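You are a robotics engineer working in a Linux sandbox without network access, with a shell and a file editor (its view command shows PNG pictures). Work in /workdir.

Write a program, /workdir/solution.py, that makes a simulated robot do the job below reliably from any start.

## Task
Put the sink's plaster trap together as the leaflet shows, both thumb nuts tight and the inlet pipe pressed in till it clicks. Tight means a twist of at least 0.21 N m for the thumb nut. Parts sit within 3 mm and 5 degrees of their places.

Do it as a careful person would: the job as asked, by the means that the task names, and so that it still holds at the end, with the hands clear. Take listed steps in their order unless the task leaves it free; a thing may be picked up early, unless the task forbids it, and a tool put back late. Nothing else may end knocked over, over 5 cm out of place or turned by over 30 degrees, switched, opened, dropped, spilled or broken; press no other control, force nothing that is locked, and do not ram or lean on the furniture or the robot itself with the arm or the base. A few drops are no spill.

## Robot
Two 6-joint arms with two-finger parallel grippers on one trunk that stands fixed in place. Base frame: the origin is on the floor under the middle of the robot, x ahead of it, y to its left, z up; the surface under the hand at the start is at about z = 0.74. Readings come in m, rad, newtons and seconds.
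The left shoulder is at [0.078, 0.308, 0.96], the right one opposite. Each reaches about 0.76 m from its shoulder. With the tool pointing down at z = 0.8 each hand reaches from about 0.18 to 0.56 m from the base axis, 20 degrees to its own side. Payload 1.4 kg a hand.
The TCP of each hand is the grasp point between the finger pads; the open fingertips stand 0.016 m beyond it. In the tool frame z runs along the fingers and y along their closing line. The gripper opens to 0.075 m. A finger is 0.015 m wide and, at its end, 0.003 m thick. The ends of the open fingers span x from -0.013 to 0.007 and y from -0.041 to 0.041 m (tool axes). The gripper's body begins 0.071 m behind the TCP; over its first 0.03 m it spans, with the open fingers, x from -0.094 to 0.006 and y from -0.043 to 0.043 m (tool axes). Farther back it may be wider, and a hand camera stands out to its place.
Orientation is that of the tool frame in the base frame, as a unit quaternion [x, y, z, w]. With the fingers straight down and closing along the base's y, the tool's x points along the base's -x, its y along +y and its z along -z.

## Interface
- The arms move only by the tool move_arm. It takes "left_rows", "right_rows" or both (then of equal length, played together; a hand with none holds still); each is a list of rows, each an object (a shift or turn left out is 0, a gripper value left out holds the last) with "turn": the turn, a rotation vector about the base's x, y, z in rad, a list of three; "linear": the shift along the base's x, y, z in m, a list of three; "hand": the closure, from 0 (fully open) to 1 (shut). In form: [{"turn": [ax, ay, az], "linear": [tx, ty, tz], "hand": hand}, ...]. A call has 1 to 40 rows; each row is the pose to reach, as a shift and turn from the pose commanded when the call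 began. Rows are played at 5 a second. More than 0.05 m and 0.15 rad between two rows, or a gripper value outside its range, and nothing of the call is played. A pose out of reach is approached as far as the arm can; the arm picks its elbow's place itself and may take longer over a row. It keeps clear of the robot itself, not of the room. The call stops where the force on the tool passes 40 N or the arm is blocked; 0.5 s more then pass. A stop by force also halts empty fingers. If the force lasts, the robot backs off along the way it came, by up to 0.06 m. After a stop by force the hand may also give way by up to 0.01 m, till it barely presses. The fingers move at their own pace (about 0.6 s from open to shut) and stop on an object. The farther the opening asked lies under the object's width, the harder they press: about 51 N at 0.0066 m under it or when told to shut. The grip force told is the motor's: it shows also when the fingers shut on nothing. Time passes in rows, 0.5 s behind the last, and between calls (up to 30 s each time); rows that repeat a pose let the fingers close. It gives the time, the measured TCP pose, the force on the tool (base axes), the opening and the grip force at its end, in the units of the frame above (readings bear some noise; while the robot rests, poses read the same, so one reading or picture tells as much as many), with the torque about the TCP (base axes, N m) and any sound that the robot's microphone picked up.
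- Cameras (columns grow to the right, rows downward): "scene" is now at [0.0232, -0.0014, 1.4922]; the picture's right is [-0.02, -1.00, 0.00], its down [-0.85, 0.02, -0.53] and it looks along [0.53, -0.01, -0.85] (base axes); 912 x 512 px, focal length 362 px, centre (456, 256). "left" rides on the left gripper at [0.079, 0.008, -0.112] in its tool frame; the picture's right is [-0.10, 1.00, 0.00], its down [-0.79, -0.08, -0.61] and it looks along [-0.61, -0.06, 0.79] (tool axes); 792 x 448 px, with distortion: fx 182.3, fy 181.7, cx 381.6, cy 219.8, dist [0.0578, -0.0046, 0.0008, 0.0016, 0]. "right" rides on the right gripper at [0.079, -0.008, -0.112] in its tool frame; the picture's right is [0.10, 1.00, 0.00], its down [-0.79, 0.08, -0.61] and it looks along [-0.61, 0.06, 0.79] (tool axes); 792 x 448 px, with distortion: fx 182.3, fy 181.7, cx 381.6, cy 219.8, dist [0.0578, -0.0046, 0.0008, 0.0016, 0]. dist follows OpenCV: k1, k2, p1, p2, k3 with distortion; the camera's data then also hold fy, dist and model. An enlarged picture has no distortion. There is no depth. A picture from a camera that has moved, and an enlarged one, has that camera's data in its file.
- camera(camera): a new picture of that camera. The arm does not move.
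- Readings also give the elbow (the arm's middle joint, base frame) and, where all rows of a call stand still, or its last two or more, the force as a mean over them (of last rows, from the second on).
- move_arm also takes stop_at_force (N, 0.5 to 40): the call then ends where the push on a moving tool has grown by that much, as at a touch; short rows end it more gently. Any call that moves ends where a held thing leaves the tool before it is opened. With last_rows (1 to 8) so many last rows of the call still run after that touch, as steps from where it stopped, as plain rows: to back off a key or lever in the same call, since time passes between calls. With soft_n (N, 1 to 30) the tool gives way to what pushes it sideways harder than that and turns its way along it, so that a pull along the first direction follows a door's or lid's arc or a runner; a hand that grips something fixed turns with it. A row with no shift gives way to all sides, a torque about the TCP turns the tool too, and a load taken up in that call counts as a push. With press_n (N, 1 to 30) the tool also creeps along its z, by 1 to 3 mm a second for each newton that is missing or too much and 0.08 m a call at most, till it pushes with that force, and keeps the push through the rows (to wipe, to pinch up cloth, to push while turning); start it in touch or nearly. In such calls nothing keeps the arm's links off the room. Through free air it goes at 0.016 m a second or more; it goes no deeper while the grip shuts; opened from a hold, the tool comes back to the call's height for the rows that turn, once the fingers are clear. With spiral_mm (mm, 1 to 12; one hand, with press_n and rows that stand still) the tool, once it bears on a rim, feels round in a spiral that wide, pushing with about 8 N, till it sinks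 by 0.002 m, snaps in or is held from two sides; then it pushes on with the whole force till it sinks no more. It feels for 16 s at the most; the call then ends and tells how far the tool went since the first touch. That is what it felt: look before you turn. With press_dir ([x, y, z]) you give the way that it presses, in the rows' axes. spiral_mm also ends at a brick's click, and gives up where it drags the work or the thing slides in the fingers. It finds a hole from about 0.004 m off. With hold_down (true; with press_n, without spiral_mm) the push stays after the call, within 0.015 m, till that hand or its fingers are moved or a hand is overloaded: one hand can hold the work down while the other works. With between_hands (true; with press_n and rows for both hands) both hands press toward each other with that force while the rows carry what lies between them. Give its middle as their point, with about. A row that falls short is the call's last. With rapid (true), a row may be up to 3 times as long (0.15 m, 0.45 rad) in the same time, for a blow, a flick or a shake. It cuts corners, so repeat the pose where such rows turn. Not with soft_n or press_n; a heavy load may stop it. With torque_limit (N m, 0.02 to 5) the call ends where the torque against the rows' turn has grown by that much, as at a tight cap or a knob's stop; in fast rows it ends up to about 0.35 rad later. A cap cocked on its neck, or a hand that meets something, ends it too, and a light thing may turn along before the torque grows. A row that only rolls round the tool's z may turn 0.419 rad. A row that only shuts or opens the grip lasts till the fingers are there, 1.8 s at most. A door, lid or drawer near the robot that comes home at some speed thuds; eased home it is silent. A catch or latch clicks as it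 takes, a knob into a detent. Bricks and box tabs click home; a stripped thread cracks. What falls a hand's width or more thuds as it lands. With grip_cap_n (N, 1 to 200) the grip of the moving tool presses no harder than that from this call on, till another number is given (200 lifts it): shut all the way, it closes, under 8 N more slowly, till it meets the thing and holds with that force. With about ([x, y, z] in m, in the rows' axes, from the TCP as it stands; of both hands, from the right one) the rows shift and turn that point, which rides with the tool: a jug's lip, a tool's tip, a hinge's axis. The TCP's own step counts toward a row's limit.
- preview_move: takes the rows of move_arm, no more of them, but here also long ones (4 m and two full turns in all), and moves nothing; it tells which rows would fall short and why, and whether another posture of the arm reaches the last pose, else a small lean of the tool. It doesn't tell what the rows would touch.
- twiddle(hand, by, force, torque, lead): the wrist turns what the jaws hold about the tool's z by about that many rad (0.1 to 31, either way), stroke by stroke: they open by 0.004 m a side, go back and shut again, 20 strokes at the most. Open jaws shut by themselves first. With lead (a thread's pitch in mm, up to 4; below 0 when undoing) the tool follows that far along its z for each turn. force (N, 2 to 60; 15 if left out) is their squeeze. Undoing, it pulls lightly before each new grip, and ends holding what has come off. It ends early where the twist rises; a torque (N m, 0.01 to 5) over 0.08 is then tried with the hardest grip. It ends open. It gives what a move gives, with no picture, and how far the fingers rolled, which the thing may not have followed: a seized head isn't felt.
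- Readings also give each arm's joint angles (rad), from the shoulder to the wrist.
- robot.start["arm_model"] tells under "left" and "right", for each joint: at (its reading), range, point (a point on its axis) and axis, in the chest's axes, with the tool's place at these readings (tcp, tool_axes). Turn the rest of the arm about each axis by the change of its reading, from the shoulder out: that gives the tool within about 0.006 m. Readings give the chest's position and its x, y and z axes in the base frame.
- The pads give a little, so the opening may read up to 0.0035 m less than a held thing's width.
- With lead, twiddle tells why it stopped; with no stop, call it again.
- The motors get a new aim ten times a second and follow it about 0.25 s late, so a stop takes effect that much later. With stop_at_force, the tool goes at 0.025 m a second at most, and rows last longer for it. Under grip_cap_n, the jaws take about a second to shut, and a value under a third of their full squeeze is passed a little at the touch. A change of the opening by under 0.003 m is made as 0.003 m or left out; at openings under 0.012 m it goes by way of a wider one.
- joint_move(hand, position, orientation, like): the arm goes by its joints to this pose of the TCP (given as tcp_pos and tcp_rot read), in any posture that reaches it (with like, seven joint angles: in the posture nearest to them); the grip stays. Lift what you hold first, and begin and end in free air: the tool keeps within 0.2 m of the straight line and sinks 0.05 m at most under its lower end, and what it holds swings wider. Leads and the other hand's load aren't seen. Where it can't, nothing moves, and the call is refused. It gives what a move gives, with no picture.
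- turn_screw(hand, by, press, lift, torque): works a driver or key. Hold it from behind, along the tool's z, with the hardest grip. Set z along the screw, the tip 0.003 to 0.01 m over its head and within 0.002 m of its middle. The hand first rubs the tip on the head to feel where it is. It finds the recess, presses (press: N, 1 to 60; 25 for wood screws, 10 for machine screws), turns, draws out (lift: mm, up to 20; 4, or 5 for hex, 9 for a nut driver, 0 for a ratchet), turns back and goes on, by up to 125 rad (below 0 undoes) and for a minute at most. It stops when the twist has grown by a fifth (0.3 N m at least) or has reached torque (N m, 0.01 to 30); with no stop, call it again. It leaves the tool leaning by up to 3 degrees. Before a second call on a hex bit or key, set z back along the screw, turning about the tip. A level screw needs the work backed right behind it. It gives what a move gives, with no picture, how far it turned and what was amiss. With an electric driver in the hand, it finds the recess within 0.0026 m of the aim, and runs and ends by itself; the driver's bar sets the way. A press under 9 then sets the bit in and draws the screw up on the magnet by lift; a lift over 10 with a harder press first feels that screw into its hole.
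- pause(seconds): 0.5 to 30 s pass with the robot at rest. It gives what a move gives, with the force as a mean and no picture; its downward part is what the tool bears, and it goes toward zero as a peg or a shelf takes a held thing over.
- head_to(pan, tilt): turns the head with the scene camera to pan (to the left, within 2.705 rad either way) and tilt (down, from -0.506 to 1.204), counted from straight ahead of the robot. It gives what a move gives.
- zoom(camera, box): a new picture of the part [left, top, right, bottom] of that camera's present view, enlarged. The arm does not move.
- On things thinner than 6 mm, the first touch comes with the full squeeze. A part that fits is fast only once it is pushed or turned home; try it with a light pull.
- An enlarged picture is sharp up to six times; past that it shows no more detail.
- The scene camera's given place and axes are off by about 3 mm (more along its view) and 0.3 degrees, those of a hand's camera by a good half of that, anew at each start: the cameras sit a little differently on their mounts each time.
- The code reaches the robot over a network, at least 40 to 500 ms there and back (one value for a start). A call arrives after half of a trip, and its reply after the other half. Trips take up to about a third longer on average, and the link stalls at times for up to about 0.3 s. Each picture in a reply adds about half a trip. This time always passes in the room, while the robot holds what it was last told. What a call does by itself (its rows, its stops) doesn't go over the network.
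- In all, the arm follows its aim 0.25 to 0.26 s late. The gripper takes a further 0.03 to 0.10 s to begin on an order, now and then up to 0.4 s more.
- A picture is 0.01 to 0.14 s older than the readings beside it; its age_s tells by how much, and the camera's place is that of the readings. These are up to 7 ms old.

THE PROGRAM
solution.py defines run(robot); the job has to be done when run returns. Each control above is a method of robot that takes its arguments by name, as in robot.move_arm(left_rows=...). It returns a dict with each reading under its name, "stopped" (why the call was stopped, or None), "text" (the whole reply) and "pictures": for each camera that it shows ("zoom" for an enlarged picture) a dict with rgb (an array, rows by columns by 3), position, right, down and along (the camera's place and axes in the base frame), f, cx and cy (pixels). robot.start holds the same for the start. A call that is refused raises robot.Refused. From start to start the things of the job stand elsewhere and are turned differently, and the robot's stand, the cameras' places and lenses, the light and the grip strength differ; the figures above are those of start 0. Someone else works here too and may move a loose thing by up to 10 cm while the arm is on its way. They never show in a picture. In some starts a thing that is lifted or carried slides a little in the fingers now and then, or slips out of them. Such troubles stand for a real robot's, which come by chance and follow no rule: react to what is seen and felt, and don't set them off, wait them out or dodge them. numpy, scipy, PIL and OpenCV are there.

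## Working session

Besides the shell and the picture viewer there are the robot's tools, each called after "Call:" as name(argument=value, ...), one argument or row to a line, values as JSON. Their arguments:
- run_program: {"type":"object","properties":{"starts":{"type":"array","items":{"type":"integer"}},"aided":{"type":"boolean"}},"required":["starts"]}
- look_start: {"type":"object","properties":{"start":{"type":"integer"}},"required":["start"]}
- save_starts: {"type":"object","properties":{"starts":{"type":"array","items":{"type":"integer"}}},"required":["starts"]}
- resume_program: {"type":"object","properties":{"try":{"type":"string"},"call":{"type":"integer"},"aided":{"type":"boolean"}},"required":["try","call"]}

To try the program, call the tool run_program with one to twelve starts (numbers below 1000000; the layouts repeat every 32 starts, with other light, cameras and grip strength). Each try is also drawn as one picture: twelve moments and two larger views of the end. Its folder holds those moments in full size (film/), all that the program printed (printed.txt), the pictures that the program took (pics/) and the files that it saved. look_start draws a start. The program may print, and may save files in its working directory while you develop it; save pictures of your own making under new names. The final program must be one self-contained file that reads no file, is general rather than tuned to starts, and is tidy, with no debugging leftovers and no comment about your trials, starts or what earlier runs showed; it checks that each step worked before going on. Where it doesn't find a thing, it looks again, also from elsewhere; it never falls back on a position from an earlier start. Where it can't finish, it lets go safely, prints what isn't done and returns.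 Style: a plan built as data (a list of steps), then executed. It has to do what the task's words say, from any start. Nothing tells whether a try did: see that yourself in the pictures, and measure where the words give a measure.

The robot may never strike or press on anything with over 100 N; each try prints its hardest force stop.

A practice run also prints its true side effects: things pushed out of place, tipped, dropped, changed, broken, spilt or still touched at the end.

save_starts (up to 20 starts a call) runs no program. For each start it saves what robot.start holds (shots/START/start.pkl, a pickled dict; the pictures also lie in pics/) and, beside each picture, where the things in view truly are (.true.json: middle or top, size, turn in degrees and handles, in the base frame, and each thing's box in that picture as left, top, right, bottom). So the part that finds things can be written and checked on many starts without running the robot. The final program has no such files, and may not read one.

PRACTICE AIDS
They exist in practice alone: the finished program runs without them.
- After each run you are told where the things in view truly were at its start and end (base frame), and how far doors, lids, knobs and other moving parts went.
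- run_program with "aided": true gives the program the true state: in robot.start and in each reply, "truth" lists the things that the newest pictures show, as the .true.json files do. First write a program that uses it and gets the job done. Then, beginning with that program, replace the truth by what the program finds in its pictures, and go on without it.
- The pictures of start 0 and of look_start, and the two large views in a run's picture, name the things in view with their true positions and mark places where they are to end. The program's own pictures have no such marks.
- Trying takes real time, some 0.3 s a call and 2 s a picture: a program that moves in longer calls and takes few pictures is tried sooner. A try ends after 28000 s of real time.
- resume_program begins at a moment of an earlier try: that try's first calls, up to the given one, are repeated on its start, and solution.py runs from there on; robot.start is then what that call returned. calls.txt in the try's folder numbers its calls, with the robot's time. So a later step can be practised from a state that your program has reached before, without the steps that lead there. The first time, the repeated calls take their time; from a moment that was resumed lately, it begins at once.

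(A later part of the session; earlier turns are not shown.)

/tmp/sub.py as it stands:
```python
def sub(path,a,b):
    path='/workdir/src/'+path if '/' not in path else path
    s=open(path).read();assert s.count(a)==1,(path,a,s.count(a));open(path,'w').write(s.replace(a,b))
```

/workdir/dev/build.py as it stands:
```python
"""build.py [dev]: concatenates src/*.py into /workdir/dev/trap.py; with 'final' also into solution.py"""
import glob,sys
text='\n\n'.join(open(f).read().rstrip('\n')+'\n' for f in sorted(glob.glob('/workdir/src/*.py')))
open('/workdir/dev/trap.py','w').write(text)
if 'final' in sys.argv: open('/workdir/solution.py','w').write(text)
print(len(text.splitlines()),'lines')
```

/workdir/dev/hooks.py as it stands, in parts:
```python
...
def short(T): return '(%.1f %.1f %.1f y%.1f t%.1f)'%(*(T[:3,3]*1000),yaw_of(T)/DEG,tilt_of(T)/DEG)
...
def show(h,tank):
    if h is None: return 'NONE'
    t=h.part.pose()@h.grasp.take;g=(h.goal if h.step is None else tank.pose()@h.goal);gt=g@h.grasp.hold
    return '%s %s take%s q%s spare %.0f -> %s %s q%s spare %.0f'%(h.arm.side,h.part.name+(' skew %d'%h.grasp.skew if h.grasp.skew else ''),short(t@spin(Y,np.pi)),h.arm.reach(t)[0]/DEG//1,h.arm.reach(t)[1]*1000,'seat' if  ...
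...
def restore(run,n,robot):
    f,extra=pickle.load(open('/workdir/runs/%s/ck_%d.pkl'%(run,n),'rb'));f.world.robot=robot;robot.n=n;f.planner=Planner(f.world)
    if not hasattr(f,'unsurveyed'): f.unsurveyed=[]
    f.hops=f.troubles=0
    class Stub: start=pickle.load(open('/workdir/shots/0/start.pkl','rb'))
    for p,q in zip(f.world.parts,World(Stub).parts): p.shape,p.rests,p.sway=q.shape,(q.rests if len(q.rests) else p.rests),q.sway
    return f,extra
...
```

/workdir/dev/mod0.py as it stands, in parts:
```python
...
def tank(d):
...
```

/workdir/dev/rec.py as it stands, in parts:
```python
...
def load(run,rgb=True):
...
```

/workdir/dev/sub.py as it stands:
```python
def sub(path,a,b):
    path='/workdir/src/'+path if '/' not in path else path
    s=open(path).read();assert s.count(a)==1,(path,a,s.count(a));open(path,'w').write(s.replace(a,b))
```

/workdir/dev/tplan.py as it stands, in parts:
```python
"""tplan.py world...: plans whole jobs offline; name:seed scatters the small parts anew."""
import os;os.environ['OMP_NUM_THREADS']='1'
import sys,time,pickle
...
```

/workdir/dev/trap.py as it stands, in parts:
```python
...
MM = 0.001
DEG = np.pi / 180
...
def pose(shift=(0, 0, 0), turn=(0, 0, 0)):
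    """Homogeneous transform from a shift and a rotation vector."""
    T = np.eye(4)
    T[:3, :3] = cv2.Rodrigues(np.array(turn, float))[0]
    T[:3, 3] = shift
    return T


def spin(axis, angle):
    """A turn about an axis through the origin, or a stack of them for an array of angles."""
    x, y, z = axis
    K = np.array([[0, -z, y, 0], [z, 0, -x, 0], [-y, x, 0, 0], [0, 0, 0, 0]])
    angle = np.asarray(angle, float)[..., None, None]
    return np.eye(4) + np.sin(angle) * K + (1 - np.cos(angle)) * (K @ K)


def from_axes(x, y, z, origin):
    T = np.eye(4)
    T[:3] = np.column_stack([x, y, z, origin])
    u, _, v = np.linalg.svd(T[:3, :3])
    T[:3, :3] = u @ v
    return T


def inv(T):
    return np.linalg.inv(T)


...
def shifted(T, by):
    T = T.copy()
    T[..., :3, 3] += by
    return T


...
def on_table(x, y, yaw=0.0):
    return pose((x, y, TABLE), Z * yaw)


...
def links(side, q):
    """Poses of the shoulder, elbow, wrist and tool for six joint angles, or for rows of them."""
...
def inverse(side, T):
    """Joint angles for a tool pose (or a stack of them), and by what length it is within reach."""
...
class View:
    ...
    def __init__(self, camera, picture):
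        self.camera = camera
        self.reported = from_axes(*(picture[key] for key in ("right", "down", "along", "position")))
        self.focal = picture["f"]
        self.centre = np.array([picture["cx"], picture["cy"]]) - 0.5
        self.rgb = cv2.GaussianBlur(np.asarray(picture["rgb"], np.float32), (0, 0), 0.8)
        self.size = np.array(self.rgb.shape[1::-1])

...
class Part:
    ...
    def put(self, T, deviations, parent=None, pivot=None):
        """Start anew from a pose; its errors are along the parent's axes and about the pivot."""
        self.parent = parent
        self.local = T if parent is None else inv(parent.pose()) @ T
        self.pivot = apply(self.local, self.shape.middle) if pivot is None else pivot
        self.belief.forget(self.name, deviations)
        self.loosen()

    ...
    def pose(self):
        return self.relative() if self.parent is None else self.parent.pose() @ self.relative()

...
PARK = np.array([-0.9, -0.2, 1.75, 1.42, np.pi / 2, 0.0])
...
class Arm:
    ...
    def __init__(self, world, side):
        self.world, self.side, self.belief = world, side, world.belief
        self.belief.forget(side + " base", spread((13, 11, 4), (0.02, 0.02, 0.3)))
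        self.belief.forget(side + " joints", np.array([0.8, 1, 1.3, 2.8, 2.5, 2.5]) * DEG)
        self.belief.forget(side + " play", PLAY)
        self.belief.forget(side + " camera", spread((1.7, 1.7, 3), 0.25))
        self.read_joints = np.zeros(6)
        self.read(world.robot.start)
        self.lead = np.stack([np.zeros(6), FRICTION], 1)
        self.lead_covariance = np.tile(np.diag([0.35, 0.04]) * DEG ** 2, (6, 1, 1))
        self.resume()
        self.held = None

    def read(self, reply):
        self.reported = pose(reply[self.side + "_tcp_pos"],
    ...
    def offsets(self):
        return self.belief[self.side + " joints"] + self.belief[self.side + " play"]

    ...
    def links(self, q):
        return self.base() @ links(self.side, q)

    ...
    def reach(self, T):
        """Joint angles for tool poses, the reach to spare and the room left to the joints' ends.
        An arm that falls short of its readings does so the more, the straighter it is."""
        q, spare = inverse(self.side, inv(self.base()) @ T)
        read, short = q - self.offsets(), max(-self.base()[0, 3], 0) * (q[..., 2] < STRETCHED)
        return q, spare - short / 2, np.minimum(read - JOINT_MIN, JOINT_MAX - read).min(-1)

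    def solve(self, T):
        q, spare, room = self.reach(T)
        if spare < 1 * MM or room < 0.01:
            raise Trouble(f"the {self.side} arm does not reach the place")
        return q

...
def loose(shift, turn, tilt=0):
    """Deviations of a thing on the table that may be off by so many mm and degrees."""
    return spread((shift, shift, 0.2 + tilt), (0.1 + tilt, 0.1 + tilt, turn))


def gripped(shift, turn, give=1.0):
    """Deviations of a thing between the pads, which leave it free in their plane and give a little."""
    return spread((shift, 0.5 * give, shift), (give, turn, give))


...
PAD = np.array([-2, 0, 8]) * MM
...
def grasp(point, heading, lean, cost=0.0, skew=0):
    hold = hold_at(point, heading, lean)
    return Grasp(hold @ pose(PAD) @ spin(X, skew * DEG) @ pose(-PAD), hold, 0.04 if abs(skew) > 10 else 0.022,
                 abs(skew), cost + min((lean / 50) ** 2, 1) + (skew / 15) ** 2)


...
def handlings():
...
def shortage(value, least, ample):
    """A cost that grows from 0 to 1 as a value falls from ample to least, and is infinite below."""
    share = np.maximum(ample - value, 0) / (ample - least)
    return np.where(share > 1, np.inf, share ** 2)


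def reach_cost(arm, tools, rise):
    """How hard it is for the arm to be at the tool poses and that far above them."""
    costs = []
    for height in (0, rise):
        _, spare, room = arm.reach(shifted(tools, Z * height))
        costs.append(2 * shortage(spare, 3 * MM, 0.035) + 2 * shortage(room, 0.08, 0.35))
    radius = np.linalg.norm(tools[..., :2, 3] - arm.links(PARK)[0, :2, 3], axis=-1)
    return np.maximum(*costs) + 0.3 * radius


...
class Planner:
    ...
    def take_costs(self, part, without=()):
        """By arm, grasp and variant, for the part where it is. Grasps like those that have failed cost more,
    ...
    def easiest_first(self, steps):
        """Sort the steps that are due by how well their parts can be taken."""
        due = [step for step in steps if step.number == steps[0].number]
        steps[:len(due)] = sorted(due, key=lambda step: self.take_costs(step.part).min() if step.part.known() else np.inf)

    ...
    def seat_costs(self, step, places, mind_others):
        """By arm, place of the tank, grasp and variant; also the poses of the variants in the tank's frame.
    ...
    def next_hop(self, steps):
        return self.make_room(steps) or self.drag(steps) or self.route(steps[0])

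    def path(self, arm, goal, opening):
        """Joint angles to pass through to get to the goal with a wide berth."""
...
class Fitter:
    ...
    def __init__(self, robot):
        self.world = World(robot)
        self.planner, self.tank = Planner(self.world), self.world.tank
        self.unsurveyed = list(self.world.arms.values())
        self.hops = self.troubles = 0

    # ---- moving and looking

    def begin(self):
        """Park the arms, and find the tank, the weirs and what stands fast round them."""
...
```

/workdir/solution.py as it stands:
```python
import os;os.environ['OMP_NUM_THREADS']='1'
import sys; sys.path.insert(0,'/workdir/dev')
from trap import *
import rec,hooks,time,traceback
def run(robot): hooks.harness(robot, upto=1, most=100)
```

View /workdir/pics/m30.png

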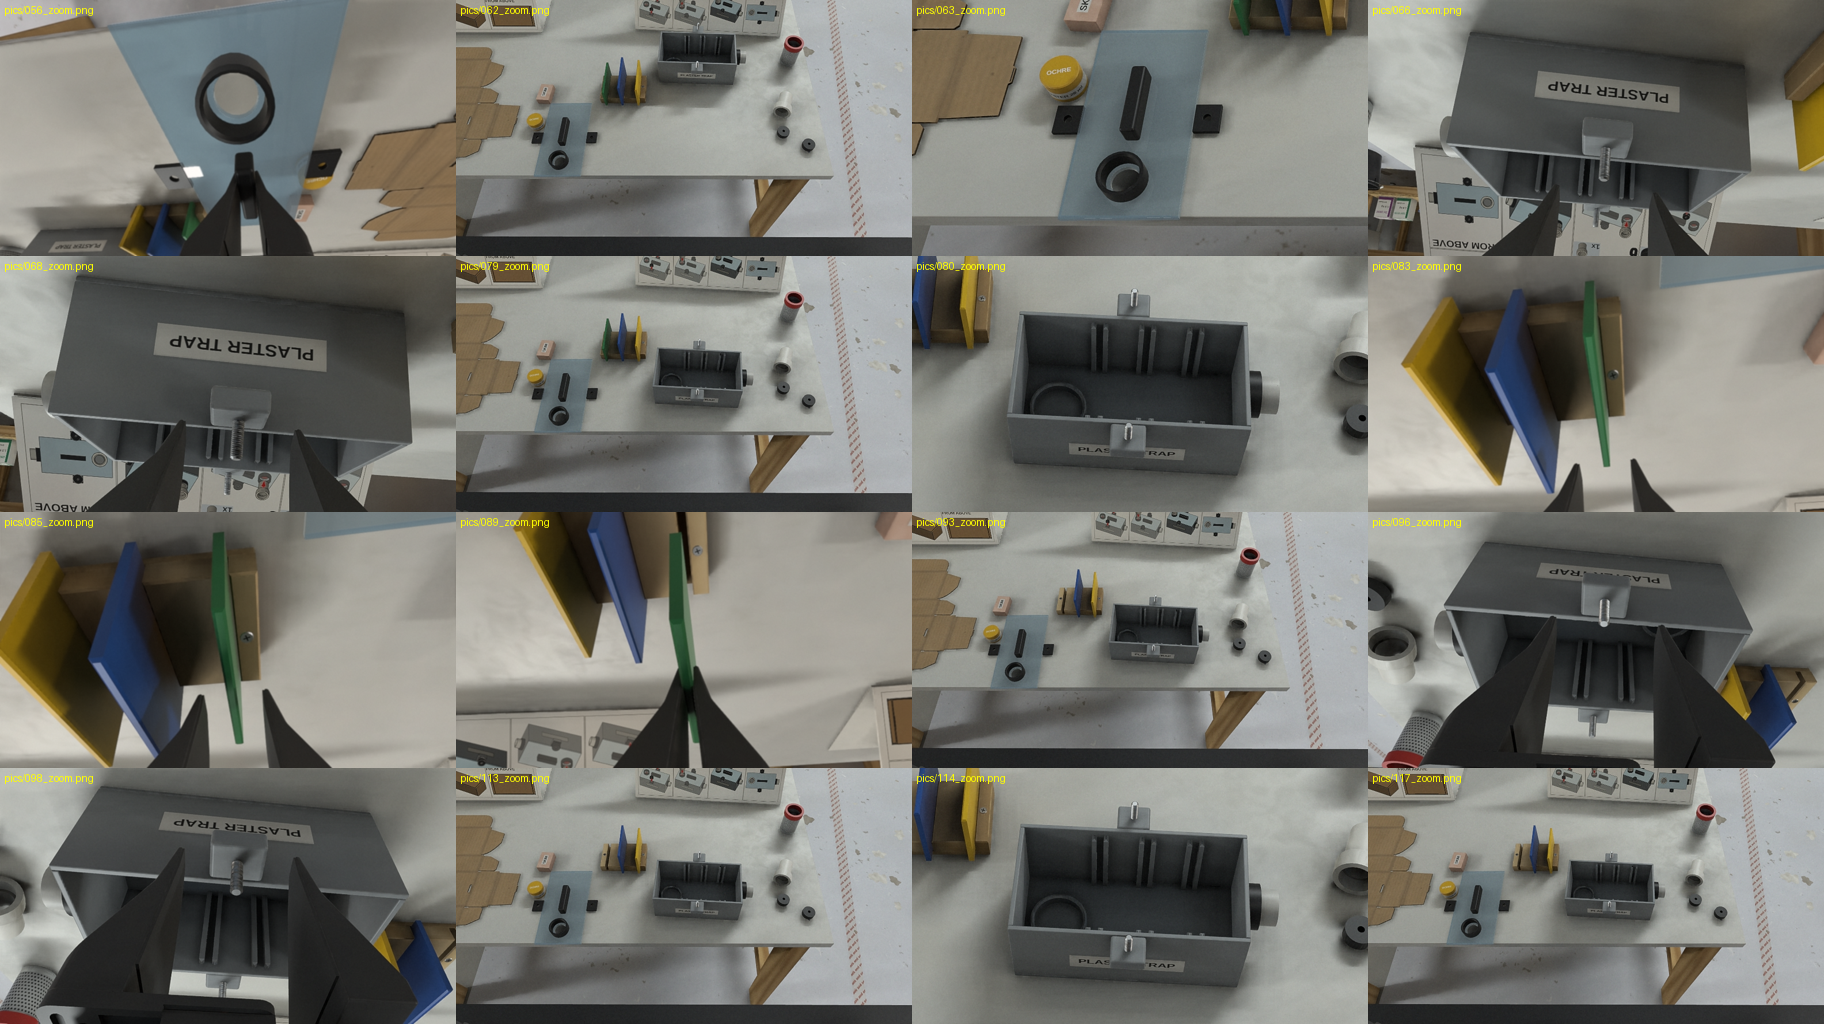

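```bash
cd /workdir/dev; python3 - <<'EOF'
from sub import sub
sub('e_arm.py','''        self.held = None

    def read''','''        self.held, self.overreached = None, 0

    def read''')
sub('e_arm.py','''        if spare < 1 * MM or room < 0.01:
''','''        if spare < 1 * MM or room < 0.01:
            self.overreached += 1
''')
sub('g_plan.py','''    """How hard it is for the arm to be at the tool poses and that far above them."""
    costs = []
    for height in (0, rise):
        _, spare, room = arm.reach(shifted(tools, Z * height))
        costs.append(2 * shortage(spare, 3 * MM, 0.035) + 2 * shortage(room, 0.08, 0.35))
    radius = np.linalg.norm(tools[..., :2, 3] - arm.links(PARK)[0, :2, 3], axis=-1)
    return np.maximum(*costs) + 0.3 * radius
''','''    """How hard it is for the arm to be at the tool poses and that far above them. The limits of its
    reach count for more each time that it has come up against them."""
    costs = []
    for height in (0, rise):
        _, spare, room = arm.reach(shifted(tools, Z * height))
        costs.append(shortage(spare, 3 * MM, 0.035) + shortage(room, 0.08, 0.35))
    radius = np.linalg.norm(tools[..., :2, 3] - arm.links(PARK)[0, :2, 3], axis=-1)
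    return (2 + 4 * arm.overreached) * np.maximum(*costs) + 0.3 * radius
''')
sub('h_job.py','''                self.hops = self.troubles = 0

    def advance''','''                self.hops = self.troubles = 0
                for arm in self.world.arms.values():
                    arm.overreached = 0

    def advance''')
EOF
python3 build.py; cat > t30.py <<'EOF'
import os;os.environ['OMP_NUM_THREADS']='1'
import time,hooks
from trap import *
class R: pass
def state():
    f,steps=hooks.restore('054_start30',62,R())
    for a in f.world.arms.values(): a.overreached=0
    f.tank.put(on_table(.4335,-.033,-93.2*DEG),loose(1,1))
    return f,steps
f,steps=state();f.planner.easiest_first(steps)
h=f.planner.next_hop(steps);print(hooks.show(h,f.tank))
tool=f.tank.pose()@shifted(h.goal,Z*.105)@h.grasp.hold
print('hover spare',h.arm.reach(tool)[1]*1000)
for n in (0,1,2,3):
    f,steps=state();f.planner.easiest_first(steps);a=f.world.arms['left'];a.overreached=n
    w=steps[0].part;a.held=w;w.put(a.pose()@inv(h.grasp.hold),gripped(2,3),a,PAD)
    t=time.time()
    for k in range(3):
        g=f.planner.next_hop(steps);print(n,hooks.show(g,f.tank),'%.0fs'%(time.time()-t))
        if g.step:
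            print('   hover spare',a.reach(f.tank.pose()@shifted(g.goal,Z*(.105+g.step.seat[2,3]-g.goal[2,3]))@g.grasp.hold)[1]*1000);break
        g.part.put(g.goal,loose(1,1))
EOF
timeout 300 python3 t30.py
```

```text
2287 lines
left green weir take(545.4 191.8 798.9 y-1.8 t30.2) q[ 15.  41.  93.  17. 100.  11.] spare 119 -> seat (430.5 -86.9 744.0 y-93.2 t0.0) q[ 51.  52.  71.  34. 111.  43.] spare 64
hover spare 35.34532868655804
0 left green weir take(199.0 463.9 1040.7 y51.4 t10.8) q[-52. -13. 100.  81.  89.  -1.] spare 140 -> seat (430.5 -86.9 744.0 y-93.2 t0.0) q[ 51.  52.  71.  34. 111.  43.] spare 64 0s
   hover spare 35.34532868655804
1 left green weir take(199.0 463.9 1040.7 y51.4 t10.8) q[-52. -13. 100.  81.  89.  -1.] spare 140 -> seat (430.5 -86.9 744.0 y-93.2 t0.0) q[ 51.  52.  71.  34. 111.  43.] spare 64 0s
   hover spare 35.34532868655804
2 left green weir take(199.0 463.9 1040.7 y51.4 t10.8) q[-52. -13. 100.  81.  89.  -1.] spare 140 -> seat (430.5 -86.9 744.0 y-93.2 t0.0) q[ 51.  52.  71.  34. 111.  43.] spare 64 0s
   hover spare 35.34532868655804
3 left green weir take(199.0 463.9 1040.7 y51.4 t10.8) q[-52. -13. 100.  81.  89.  -1.] spare 140 -> seat (430.5 -86.9 744.0 y-93.2 t0.0) q[ 51.  52.  71.  34. 111.  43.] spare 64 0s
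   hover spare 35.34532868655804
```

```bash
cd /workdir/runs/053_start29; python3 - <<'EOF'
from PIL import Image, ImageDraw
import glob,json
fs=[f for f in sorted(glob.glob('pics/*.png'))]
print(len(fs), ' '.join(f[5:8] for f in fs))
EOF
sed -n 175,260p calls.txt | tr '\n' ';'
```

```text
147 000 000 000 007 008 009 011 012 013 014 015 016 017 018 019 020 021 022 024 025 026 027 029 032 034 039 042 047 049 054 056 064 065 068 070 082 083 085 087 092 095 097 098 106 107 109 111 116 118 122 123 130 131 134 136 140 142 145 146 153 154 157 159 163 165 168 169 176 177 179 181 185 188 190 191 198 199 202 208 212 220 231 234 239 243 247 248 251 253 254 259 276 293 310 327 344 361 377 394 411 427 444 453 464 465 466 468 470 474 477 479 480 486 502 519 535 552 568 585 601 618 634 651 667 675 685 694 695 697 699 704 713 722 731 733 735 739 741 746 747 749 751 756 758 760 761 770
175 408.9 s move_arm;176 411.0 s move_arm;177 411.3 s zoom;178 413.0 s move_arm;179 416.2 s move_arm;180 420.2 s move_arm;181 424.9 s move_arm;182 430.6 s move_arm;183 437.0 s move_arm;184 437.2 s zoom;185 439.0 s move_arm;186 442.2 s move_arm;187 446.2 s move_arm;188 449.8 s move_arm;189 450.9 s move_arm;190 453.1 s move_arm;191 461.9 s move_arm;192 464.5 s move_arm;193 465.5 s joint_move;194 465.8 s zoom;195 478.4 s move_arm;196 480.6 s move_arm;197 480.8 s zoom;198 483.4 s move_arm;199 485.6 s move_arm;200 487.8 s move_arm;201 488.0 s zoom;202 490.5 s move_arm;203 492.2 s move_arm;204 494.1 s move_arm;205 494.4 s zoom;206 497.1 s move_arm;207 506.0 s move_arm;208 507.6 s move_arm;209 507.8 s zoom;210 508.2 s zoom;211 514.8 s move_arm;212 515.0 s zoom;213 516.8 s move_arm;214 517.0 s zoom;215 517.6 s zoom;216 524.7 s move_arm;217 532.6 s move_arm;218 533.8 s move_arm;219 541.4 s move_arm;220 541.7 s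 zoom;221 543.1 s move_arm;222 544.2 s move_arm;223 545.8 s move_arm;224 547.4 s move_arm;225 549.0 s move_arm;226 550.7 s move_arm;227 552.3 s move_arm;228 554.0 s move_arm;229 555.5 s move_arm;230 557.1 s move_arm;231 558.7 s move_arm;232 560.3 s move_arm;233 561.8 s move_arm;234 563.0 s move_arm;235 570.2 s move_arm;236 570.4 s zoom;237 571.8 s move_arm;238 573.0 s move_arm;239 574.5 s move_arm;240 576.1 s move_arm;241 577.7 s move_arm;242 579.2 s move_arm;243 580.8 s move_arm;244 582.4 s move_arm;245 584.0 s move_arm;246 585.5 s move_arm;247 587.2 s move_arm;248 588.8 s move_arm;249 590.2 s move_arm;250 591.4 s move_arm;251 598.6 s move_arm;252 598.8 s zoom;253 600.2 s move_arm;254 601.4 s move_arm;255 602.9 s move_arm;256 604.7 s move_arm;257 606.2 s move_arm;258 607.8 s move_arm;259 609.4 s move_arm;260 611.0 s move_arm;
```

```bash
cd /workdir/dev; cat > t30b.py <<'EOF'
import os;os.environ['OMP_NUM_THREADS']='1'
import time,hooks,json
from trap import *
class R: pass
f,steps=hooks.restore('054_start30',62,R())
for a in f.world.arms.values(): a.overreached=0
for n,side in ((66,'right'),(68,'right'),(83,'left'),(85,'left'),(89,'left'),(96,'right'),(98,'right')):
    d=json.load(open('../runs/053_start30/pics/%03d_zoom.json'%n))
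    C=from_axes(*(d[k] for k in ("right","down","along","position")))
    T=C@inv(f.world.mounts[side]);a=f.world.arms[side]
    q=inverse(side,T)[0]+a.offsets()
    print(n,side,hooks.short(a.links(q)[3]@spin(Y,np.pi)))
a=f.world.arms['left'];step=[s for s in steps if 'green' in s.name][0]
f.tank.put(on_table(.4335,-.033,-93.2*DEG),loose(1,1))
H=f.planner.handlings['green weir']
take=f.planner.take_costs(step.part);seat,seats=f.planner.seat_costs(step,f.tank.pose()[None],True)
for g in range(9):
    out=[]
    for v in range(2):
        tool=f.tank.pose()@shifted(seats[v],Z*.105)@H.grasps[g].hold
        q,sp,room=a.reach(tool);out.append('spare %.0f room %.2f'%(sp*1000,room))
    print(g*10-40,take[0,g].round(2),seat[0,0,g].round(2),out)
EOF
python3 t30b.py
```

```text
66 right (549.5 -31.3 867.9 y-2.3 t40.0)
68 right (548.5 -32.6 845.9 y-2.4 t40.0)
83 left (549.6 194.0 849.2 y0.3 t20.5)
85 left (542.8 192.7 819.5 y0.0 t20.0)
89 left (544.6 191.5 891.1 y0.1 t18.7)
96 right (360.1 -28.7 871.3 y-3.4 t10.0)
98 right (359.9 -31.0 846.4 y-3.2 t9.7)
-40 [inf inf] [inf inf inf inf inf inf inf inf] ['spare -155 room -0.51', 'spare 115 room -0.23']
-30 [inf inf] [inf inf inf inf inf inf inf inf] ['spare -133 room -0.39', 'spare 89 room -0.21']
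-20 [inf inf] [inf inf inf inf inf inf inf inf] ['spare -109 room -0.29', 'spare 61 room -0.22']
-10 [inf inf] [inf inf inf inf inf inf inf inf] ['spare -83 room -0.18', 'spare 32 room -0.24']
0 [inf inf] [inf inf inf inf inf inf inf inf] ['spare -55 room -0.08', 'spare 2 room -0.28']
10 [inf 0.6] [inf inf inf inf inf inf inf inf] ['spare -25 room 0.02', 'spare -28 room -0.33']
20 [inf 0.6] [2.5 inf 2.9 inf 3.6 inf 4.4 inf] ['spare 5 room 0.27', 'spare -58 room -0.39']
30 [inf 0.8] [1.1 inf 1.5 inf 1.7 inf 2.4 inf] ['spare 35 room 0.62', 'spare -87 room -0.47']
40 [inf 1.7] [4.2 inf 1.5 inf 1.7 inf 2.4 inf] ['spare 66 room 0.90', 'spare -114 room -0.59']
```

```bash
cd /workdir/dev; cat > t30.py <<'EOF'
import os;os.environ['OMP_NUM_THREADS']='1'
import time,hooks
from trap import *
class R: pass
def state():
    f,steps=hooks.restore('054_start30',62,R())
    for a in f.world.arms.values(): a.overreached=0
    f.tank.put(on_table(.4335,-.033,-93.2*DEG),loose(1,1))
    return f,steps
for n in (0,1,2,3):
    f,steps=state();f.planner.easiest_first(steps);a=f.world.arms['left'];a.overreached=n
    w=steps[0].part;a.held=w;w.put(a.pose()@inv(f.planner.handlings[w.name].grasps[6].hold),gripped(2,3),a,PAD)
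    t=time.time()
    for k in range(3):
        g=f.planner.next_hop(steps);print(n,hooks.show(g,f.tank),'%.0fs'%(time.time()-t))
        if g.step:
            print('   hover spare',a.reach(f.tank.pose()@shifted(g.goal,Z*(.105+g.step.seat[2,3]-g.goal[2,3]))@g.grasp.hold)[1]*1000);break
        g.part.put(g.goal,loose(1,1))
EOF
timeout 300 python3 t30.py
```

```text
0 left green weir take(199.0 463.9 1040.7 y51.4 t10.8) q[-52. -13. 100.  81.  89.  -1.] spare 140 -> seat (430.5 -86.9 744.0 y-93.2 t0.0) q[ 48.  60.  55.  50. 104.  43.] spare 33 0s
   hover spare 4.707079227390776
1 left green weir take(199.0 463.9 1040.7 y51.4 t10.8) q[-52. -13. 100.  81.  89.  -1.] spare 140 -> seat (430.5 -86.9 744.0 y-93.2 t0.0) q[ 48.  60.  55.  50. 104.  43.] spare 33 2s
   hover spare 4.707079227390776
2 right tank take(362.3 -29.0 826.5 y-3.2 t10.0) q[40. 37. 89. 45. 96. 43.] spare 94 -> spot (405.0 0.0 740.0 y-93.2 t0.0) q[46. 38. 88. 47. 97. 49.] spare 72 2s
2 left green weir take(199.0 463.9 1040.7 y51.4 t10.8) q[-52. -13. 100.  81.  89.  -1.] spare 140 -> seat (402.0 -53.9 744.0 y-93.2 t0.0) q[ 48.  48.  76.  40. 104.  43.] spare 76 3s
   hover spare 45.03362221185741
3 right tank take(362.3 -29.0 826.5 y-3.2 t10.0) q[40. 37. 89. 45. 96. 43.] spare 94 -> spot (405.0 0.0 740.0 y-93.2 t0.0) q[46. 38. 88. 47. 97. 49.] spare 72 2s
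3 left green weir take(199.0 463.9 1040.7 y51.4 t10.8) q[-52. -13. 100.  81.  89.  -1.] spare 140 -> seat (402.0 -53.9 744.0 y-93.2 t0.0) q[ 48.  48.  76.  40. 104.  43.] spare 76 3s
   hover spare 45.03362221185741
```

```bash
cd /workdir/runs/053_start29; python3 - <<'EOF'
from PIL import Image, ImageDraw
ns=[188,190,191,198,199,202,208,212,220,231,234,239,243,247,248,251]
W,H=456,256
im=Image.new('RGB',(W*4,H*4))
for k,n in enumerate(ns):
    a=Image.open('pics/%03d_zoom.png'%n).convert('RGB').resize((W,H));ImageDraw.Draw(a).text((4,4),str(n),fill=(255,255,0));im.paste(a,(k%4*W,k//4*H))
im.save('/workdir/pics/m29.png')
EOF
```

```text
(no output)
```

View /workdir/pics/m29.png

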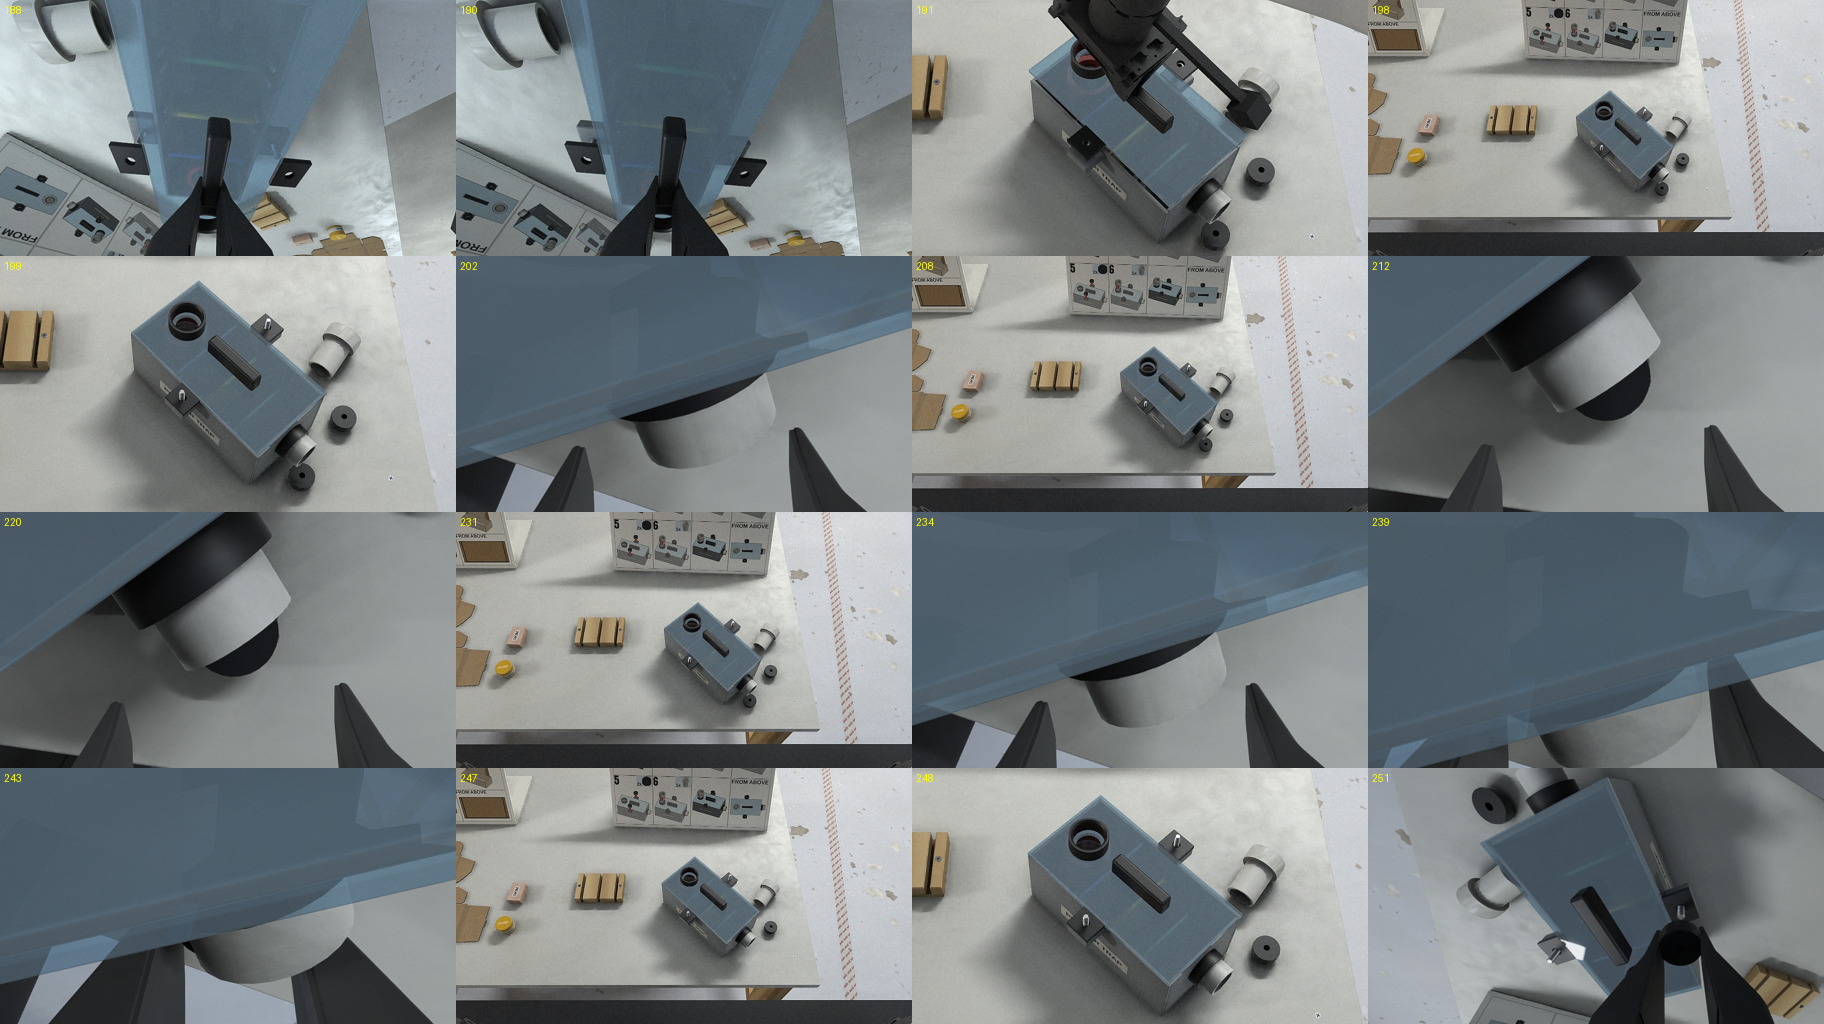

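```bash
cd /workdir/dev; python3 build.py final; cp ../solution.py final_1320.py; python3 -c "import sys; sys.path.insert(0,'/workdir'); import solution; print('ok')"
```

```text
2287 lines
ok
```

Call:
run_program(
  starts=[373,374,375,376,377,378,379,380,381,382,383,384],
)

```text
start 373: the program ran to its end; ended at 1330 s after 722 calls; force stops 0; side effects: none; picture: runs/055_start373/film.png
truly, at the start (base frame, m): trap tank middle [0.564, -0.041, 0.792], turned -91.0 degrees; tall blue weir middle [0.5, 0.15, 0.784], turned -90.0 degrees; middle yellow weir middle [0.5, 0.11, 0.779], turned -90.0 degrees; low green weir middle [0.5, 0.19, 0.774], turned -90.0 degrees; strainer basket middle [0.412, -0.293, 0.778], turned -97.0 degrees; trap lid middle [0.372, -0.032, 0.753], turned -86.0 degrees; thumb nut middle [0.38, -0.206, 0.748], turned -38.0 degrees; thumb nut middle [0.629, -0.224, 0.748], turned 127.0 degrees; inlet pipe middle [0.508, -0.268, 0.759], turned -154.0 degrees; yellow pot middle [0.4, 0.352, 0.754], turned -78.0 degrees; brown mailer right front ear middle [0.338, 0.499, 0.741], turned to -0.0 degrees (shut 90.0, open 0.0); brown mailer right inner wall middle [0.411, 0.434, 0.741], turned to 0.0 degrees (shut 90.0, open 0.0); brown mailer right wall top middle [0.411, 0.462, 0.741], turned to 0.0 degrees (shut 90.0, open 0.0); brown mailer right outer wall middle [0.411, 0.491, 0.741], turned to -0.0 degrees (shut 90.0, open 0.0); plaster tablet middle [0.485, 0.348, 0.75], turned -4.0 degrees; brown mailer right back ear middle [0.484, 0.499, 0.741], turned to 0.0 degrees (shut 90.0, open 0.0)
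truly, at the end (base frame, m): trap tank middle [0.353, -0.075, 0.792], turned -96.0 degrees; tall blue weir middle [0.358, -0.035, 0.782], turned -96.0 degrees; middle yellow weir middle [0.353, -0.075, 0.777], turned -96.0 degrees; low green weir middle [0.349, -0.116, 0.772], turned -96.0 degrees; strainer basket middle [0.36, 0.0, 0.782], turned -30.0 degrees; trap lid middle [0.353, -0.062, 0.837], turned -96.0 degrees; thumb nut middle [0.291, -0.056, 0.837], turned 139.0 degrees; thumb nut middle [0.418, -0.068, 0.837], turned -99.0 degrees; inlet pipe middle [0.36, -0.001, 0.858], turned -87.0 degrees; brown mailer right front ear middle [0.338, 0.499, 0.741], turned to -0.0 degrees (shut 90.0, open 0.0); brown mailer front wall middle [0.336, 0.62, 0.741], turned to 0.0 degrees (shut 90.0, open 0.0); yellow pot middle [0.4, 0.352, 0.754], turned -78.0 degrees; brown mailer right wall top middle [0.411, 0.462, 0.741], turned to 0.0 degrees (shut 90.0, open 0.0); brown mailer right inner wall middle [0.411, 0.434, 0.741], turned to 0.0 degrees (shut 90.0, open 0.0); brown mailer right outer wall middle [0.411, 0.491, 0.741], turned to -0.0 degrees (shut 90.0, open 0.0); brown mailer middle [0.411, 0.62, 0.741], turned -90.0 degrees
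truly, parts that move: brown mailer right front ear turns from 90 (shut) to 0 (open) degrees: -0 at the start, -0 to -0 on the way, -0 at the end; brown mailer right inner wall turns from 90 (shut) to 0 (open) degrees: 0 at the start, 0 to 0 on the way, 0 at the end; brown mailer right wall top turns from 90 (shut) to 0 (open) degrees: 0 at the start, 0 to 0 on the way, 0 at the end; brown mailer right outer wall turns from 90 (shut) to 0 (open) degrees: -0 at the start, -0 to -0 on the way, -0 at the end; brown mailer right back ear turns from 90 (shut) to 0 (open) degrees: 0 at the start, 0 to 0 on the way, 0 at the end; brown mailer front wall turns from 90 (shut) to 0 (open) degrees: 0 at the start, 0 to 0 on the way, 0 at the end; brown mailer right lid wing turns from 90 (shut) to 0 (open) degrees: 0 at the start, 0 to 0 on the way, 0 at the end
Done: slide the green weir into its slots.
Done: slide the blue weir into its slots.
Done: slide the yellow weir into its slots.
Done: stand the basket in its ring.
Done: put the lid on.
Done: run the first nut down.
Done: run the second nut down and tighten it.
Done: tighten the first nut.
Done: press the inlet pipe in.
The trap is put together.

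start 374: the program ran to its end; ended at 1305 s after 725 calls; force stops 0; side effects: none; picture: runs/055_start374/film.png
truly, at the start (base frame, m): trap tank middle [0.622, -0.11, 0.792], turned -83.0 degrees; tall blue weir middle [0.55, 0.1, 0.784], turned -90.0 degrees; middle yellow weir middle [0.55, 0.06, 0.779], turned -90.0 degrees; low green weir middle [0.55, 0.14, 0.774], turned -90.0 degrees; strainer basket middle [0.555, -0.277, 0.778], turned 112.0 degrees; trap lid middle [0.438, -0.095, 0.753], turned -90.0 degrees; thumb nut middle [0.344, -0.24, 0.748], turned -68.0 degrees; thumb nut middle [0.675, -0.279, 0.748], turned 69.0 degrees; inlet pipe middle [0.42, -0.289, 0.759], turned 116.0 degrees; brown mailer right front ear middle [0.388, 0.449, 0.741], turned to -0.0 degrees (shut 90.0, open 0.0); yellow pot middle [0.45, 0.302, 0.754], turned -78.0 degrees; brown mailer right wall top middle [0.461, 0.412, 0.741], turned to 0.0 degrees (shut 90.0, open 0.0); brown mailer right inner wall middle [0.461, 0.384, 0.741], turned to 0.0 degrees (shut 90.0, open 0.0); brown mailer right outer wall middle [0.461, 0.441, 0.741], turned to -0.0 degrees (shut 90.0, open 0.0); brown mailer front wall middle [0.387, 0.57, 0.741], turned to 0.0 degrees (shut 90.0, open 0.0); brown mailer middle [0.461, 0.57, 0.741], turned -90.0 degrees
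truly, at the end (base frame, m): trap tank middle [0.427, -0.154, 0.792], turned -167.0 degrees; tall blue weir middle [0.468, -0.145, 0.782], turned -167.0 degrees; middle yellow weir middle [0.428, -0.154, 0.777], turned -167.0 degrees; low green weir middle [0.388, -0.163, 0.772], turned -167.0 degrees; strainer basket middle [0.501, -0.137, 0.782], turned 40.0 degrees; trap lid middle [0.44, -0.15, 0.837], turned -167.0 degrees; thumb nut middle [0.426, -0.088, 0.837], turned -20.0 degrees; thumb nut middle [0.455, -0.213, 0.837], turned 122.0 degrees; inlet pipe middle [0.501, -0.136, 0.858], turned -123.0 degrees; brown mailer right front ear middle [0.388, 0.449, 0.741], turned to -0.0 degrees (shut 90.0, open 0.0); brown mailer front wall middle [0.387, 0.57, 0.741], turned to 0.0 degrees (shut 90.0, open 0.0); brown mailer right outer wall middle [0.461, 0.441, 0.741], turned to -0.0 degrees (shut 90.0, open 0.0); brown mailer right wall top middle [0.461, 0.412, 0.741], turned to 0.0 degrees (shut 90.0, open 0.0); brown mailer right inner wall middle [0.461, 0.384, 0.741], turned to 0.0 degrees (shut 90.0, open 0.0); yellow pot middle [0.45, 0.302, 0.754], turned -78.0 degrees; brown mailer middle [0.461, 0.57, 0.741], turned -90.0 degrees
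truly, parts that move: brown mailer right front ear turns from 90 (shut) to 0 (open) degrees: -0 at the start, -0 to -0 on the way, -0 at the end; brown mailer right wall top turns from 90 (shut) to 0 (open) degrees: 0 at the start, 0 to 0 on the way, 0 at the end; brown mailer right inner wall turns from 90 (shut) to 0 (open) degrees: 0 at the start, 0 to 0 on the way, 0 at the end; brown mailer right outer wall turns from 90 (shut) to 0 (open) degrees: -0 at the start, -0 to -0 on the way, -0 at the end; brown mailer front wall turns from 90 (shut) to 0 (open) degrees: 0 at the start, 0 to 0 on the way, 0 at the end; brown mailer right back ear turns from 90 (shut) to 0 (open) degrees: 0 at the start, 0 to 0 on the way, 0 at the end; brown mailer right lid wing turns from 90 (shut) to 0 (open) degrees: 0 at the start, 0 to 0 on the way, 0 at the end
Done: slide the green weir into its slots.
Done: slide the blue weir into its slots.
Done: slide the yellow weir into its slots.
Trying again: the basket is not where it was.
Done: stand the basket in its ring.
Done: put the lid on.
Done: run the first nut down.
Done: run the second nut down and tighten it.
Done: tighten the first nut.
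Done: press the inlet pipe in.
The trap is put together.

start 375: the program ran to its end; ended at 1429 s after 709 calls; force stops 0; side effects: none; picture: runs/055_start375/film.png
truly, at the start (base frame, m): trap tank middle [0.523, 0.008, 0.792], turned -94.0 degrees; tall blue weir middle [0.45, 0.2, 0.784], turned -90.0 degrees; middle yellow weir middle [0.45, 0.16, 0.779], turned -90.0 degrees; low green weir middle [0.45, 0.24, 0.774], turned -90.0 degrees; strainer basket middle [0.32, -0.235, 0.778], turned -41.0 degrees; trap lid middle [0.337, -0.07, 0.753], turned 86.0 degrees; thumb nut middle [0.479, -0.205, 0.748], turned 149.0 degrees; thumb nut middle [0.6, -0.155, 0.748], turned -46.0 degrees; inlet pipe middle [0.398, -0.25, 0.759], turned -107.0 degrees; yellow pot middle [0.35, 0.402, 0.754], turned -78.0 degrees; plaster tablet middle [0.435, 0.398, 0.75], turned -4.0 degrees
truly, at the end (base frame, m): trap tank middle [0.355, -0.052, 0.792], turned -138.0 degrees; tall blue weir middle [0.386, -0.025, 0.782], turned -138.0 degrees; middle yellow weir middle [0.355, -0.053, 0.777], turned -138.0 degrees; low green weir middle [0.324, -0.079, 0.772], turned -138.0 degrees; strainer basket middle [0.41, -0.001, 0.782], turned -42.0 degrees; trap lid middle [0.365, -0.044, 0.837], turned -138.0 degrees; thumb nut middle [0.322, 0.004, 0.837], turned -122.0 degrees; thumb nut middle [0.408, -0.09, 0.837], turned 160.0 degrees; inlet pipe middle [0.411, -0.002, 0.858], turned -91.0 degrees; brown mailer right front ear middle [0.288, 0.549, 0.741], turned to -0.0 degrees (shut 90.0, open 0.0); yellow pot middle [0.35, 0.402, 0.754], turned -78.0 degrees; brown mailer right inner wall middle [0.361, 0.484, 0.741], turned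 to 0.0 degrees (shut 90.0, open 0.0); brown mailer right wall top middle [0.361, 0.512, 0.741], turned to 0.0 degrees (shut 90.0, open 0.0); brown mailer right outer wall middle [0.361, 0.541, 0.741], turned to -0.0 degrees (shut 90.0, open 0.0); brown mailer front wall middle [0.286, 0.67, 0.741], turned to 0.0 degrees (shut 90.0, open 0.0); plaster tablet middle [0.435, 0.398, 0.75], turned -4.0 degrees
truly, parts that move: brown mailer right front ear turns from 90 (shut) to 0 (open) degrees: -0 at the start, -0 to -0 on the way, -0 at the end; brown mailer right inner wall turns from 90 (shut) to 0 (open) degrees: 0 at the start, 0 to 0 on the way, 0 at the end; brown mailer right wall top turns from 90 (shut) to 0 (open) degrees: 0 at the start, 0 to 0 on the way, 0 at the end; brown mailer right outer wall turns from 90 (shut) to 0 (open) degrees: -0 at the start, -0 to -0 on the way, -0 at the end; brown mailer front wall turns from 90 (shut) to 0 (open) degrees: 0 at the start, 0 to 0 on the way, 0 at the end; brown mailer right back ear turns from 90 (shut) to 0 (open) degrees: 0 at the start, 0 to 0 on the way, 0 at the end
Done: slide the green weir into its slots.
Done: slide the blue weir into its slots.
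Done: slide the yellow weir into its slots.
Done: stand the basket in its ring.
Done: put the lid on.
Done: run the first nut down.
Done: run the second nut down and tighten it.
Done: tighten the first nut.
Trying again: the pipe is not where it was.
Done: press the inlet pipe in.
The trap is put together.

start 376: the program ran to its end; ended at 1223 s after 691 calls; force stops 0; side effects: none; picture: runs/055_start376/film.png
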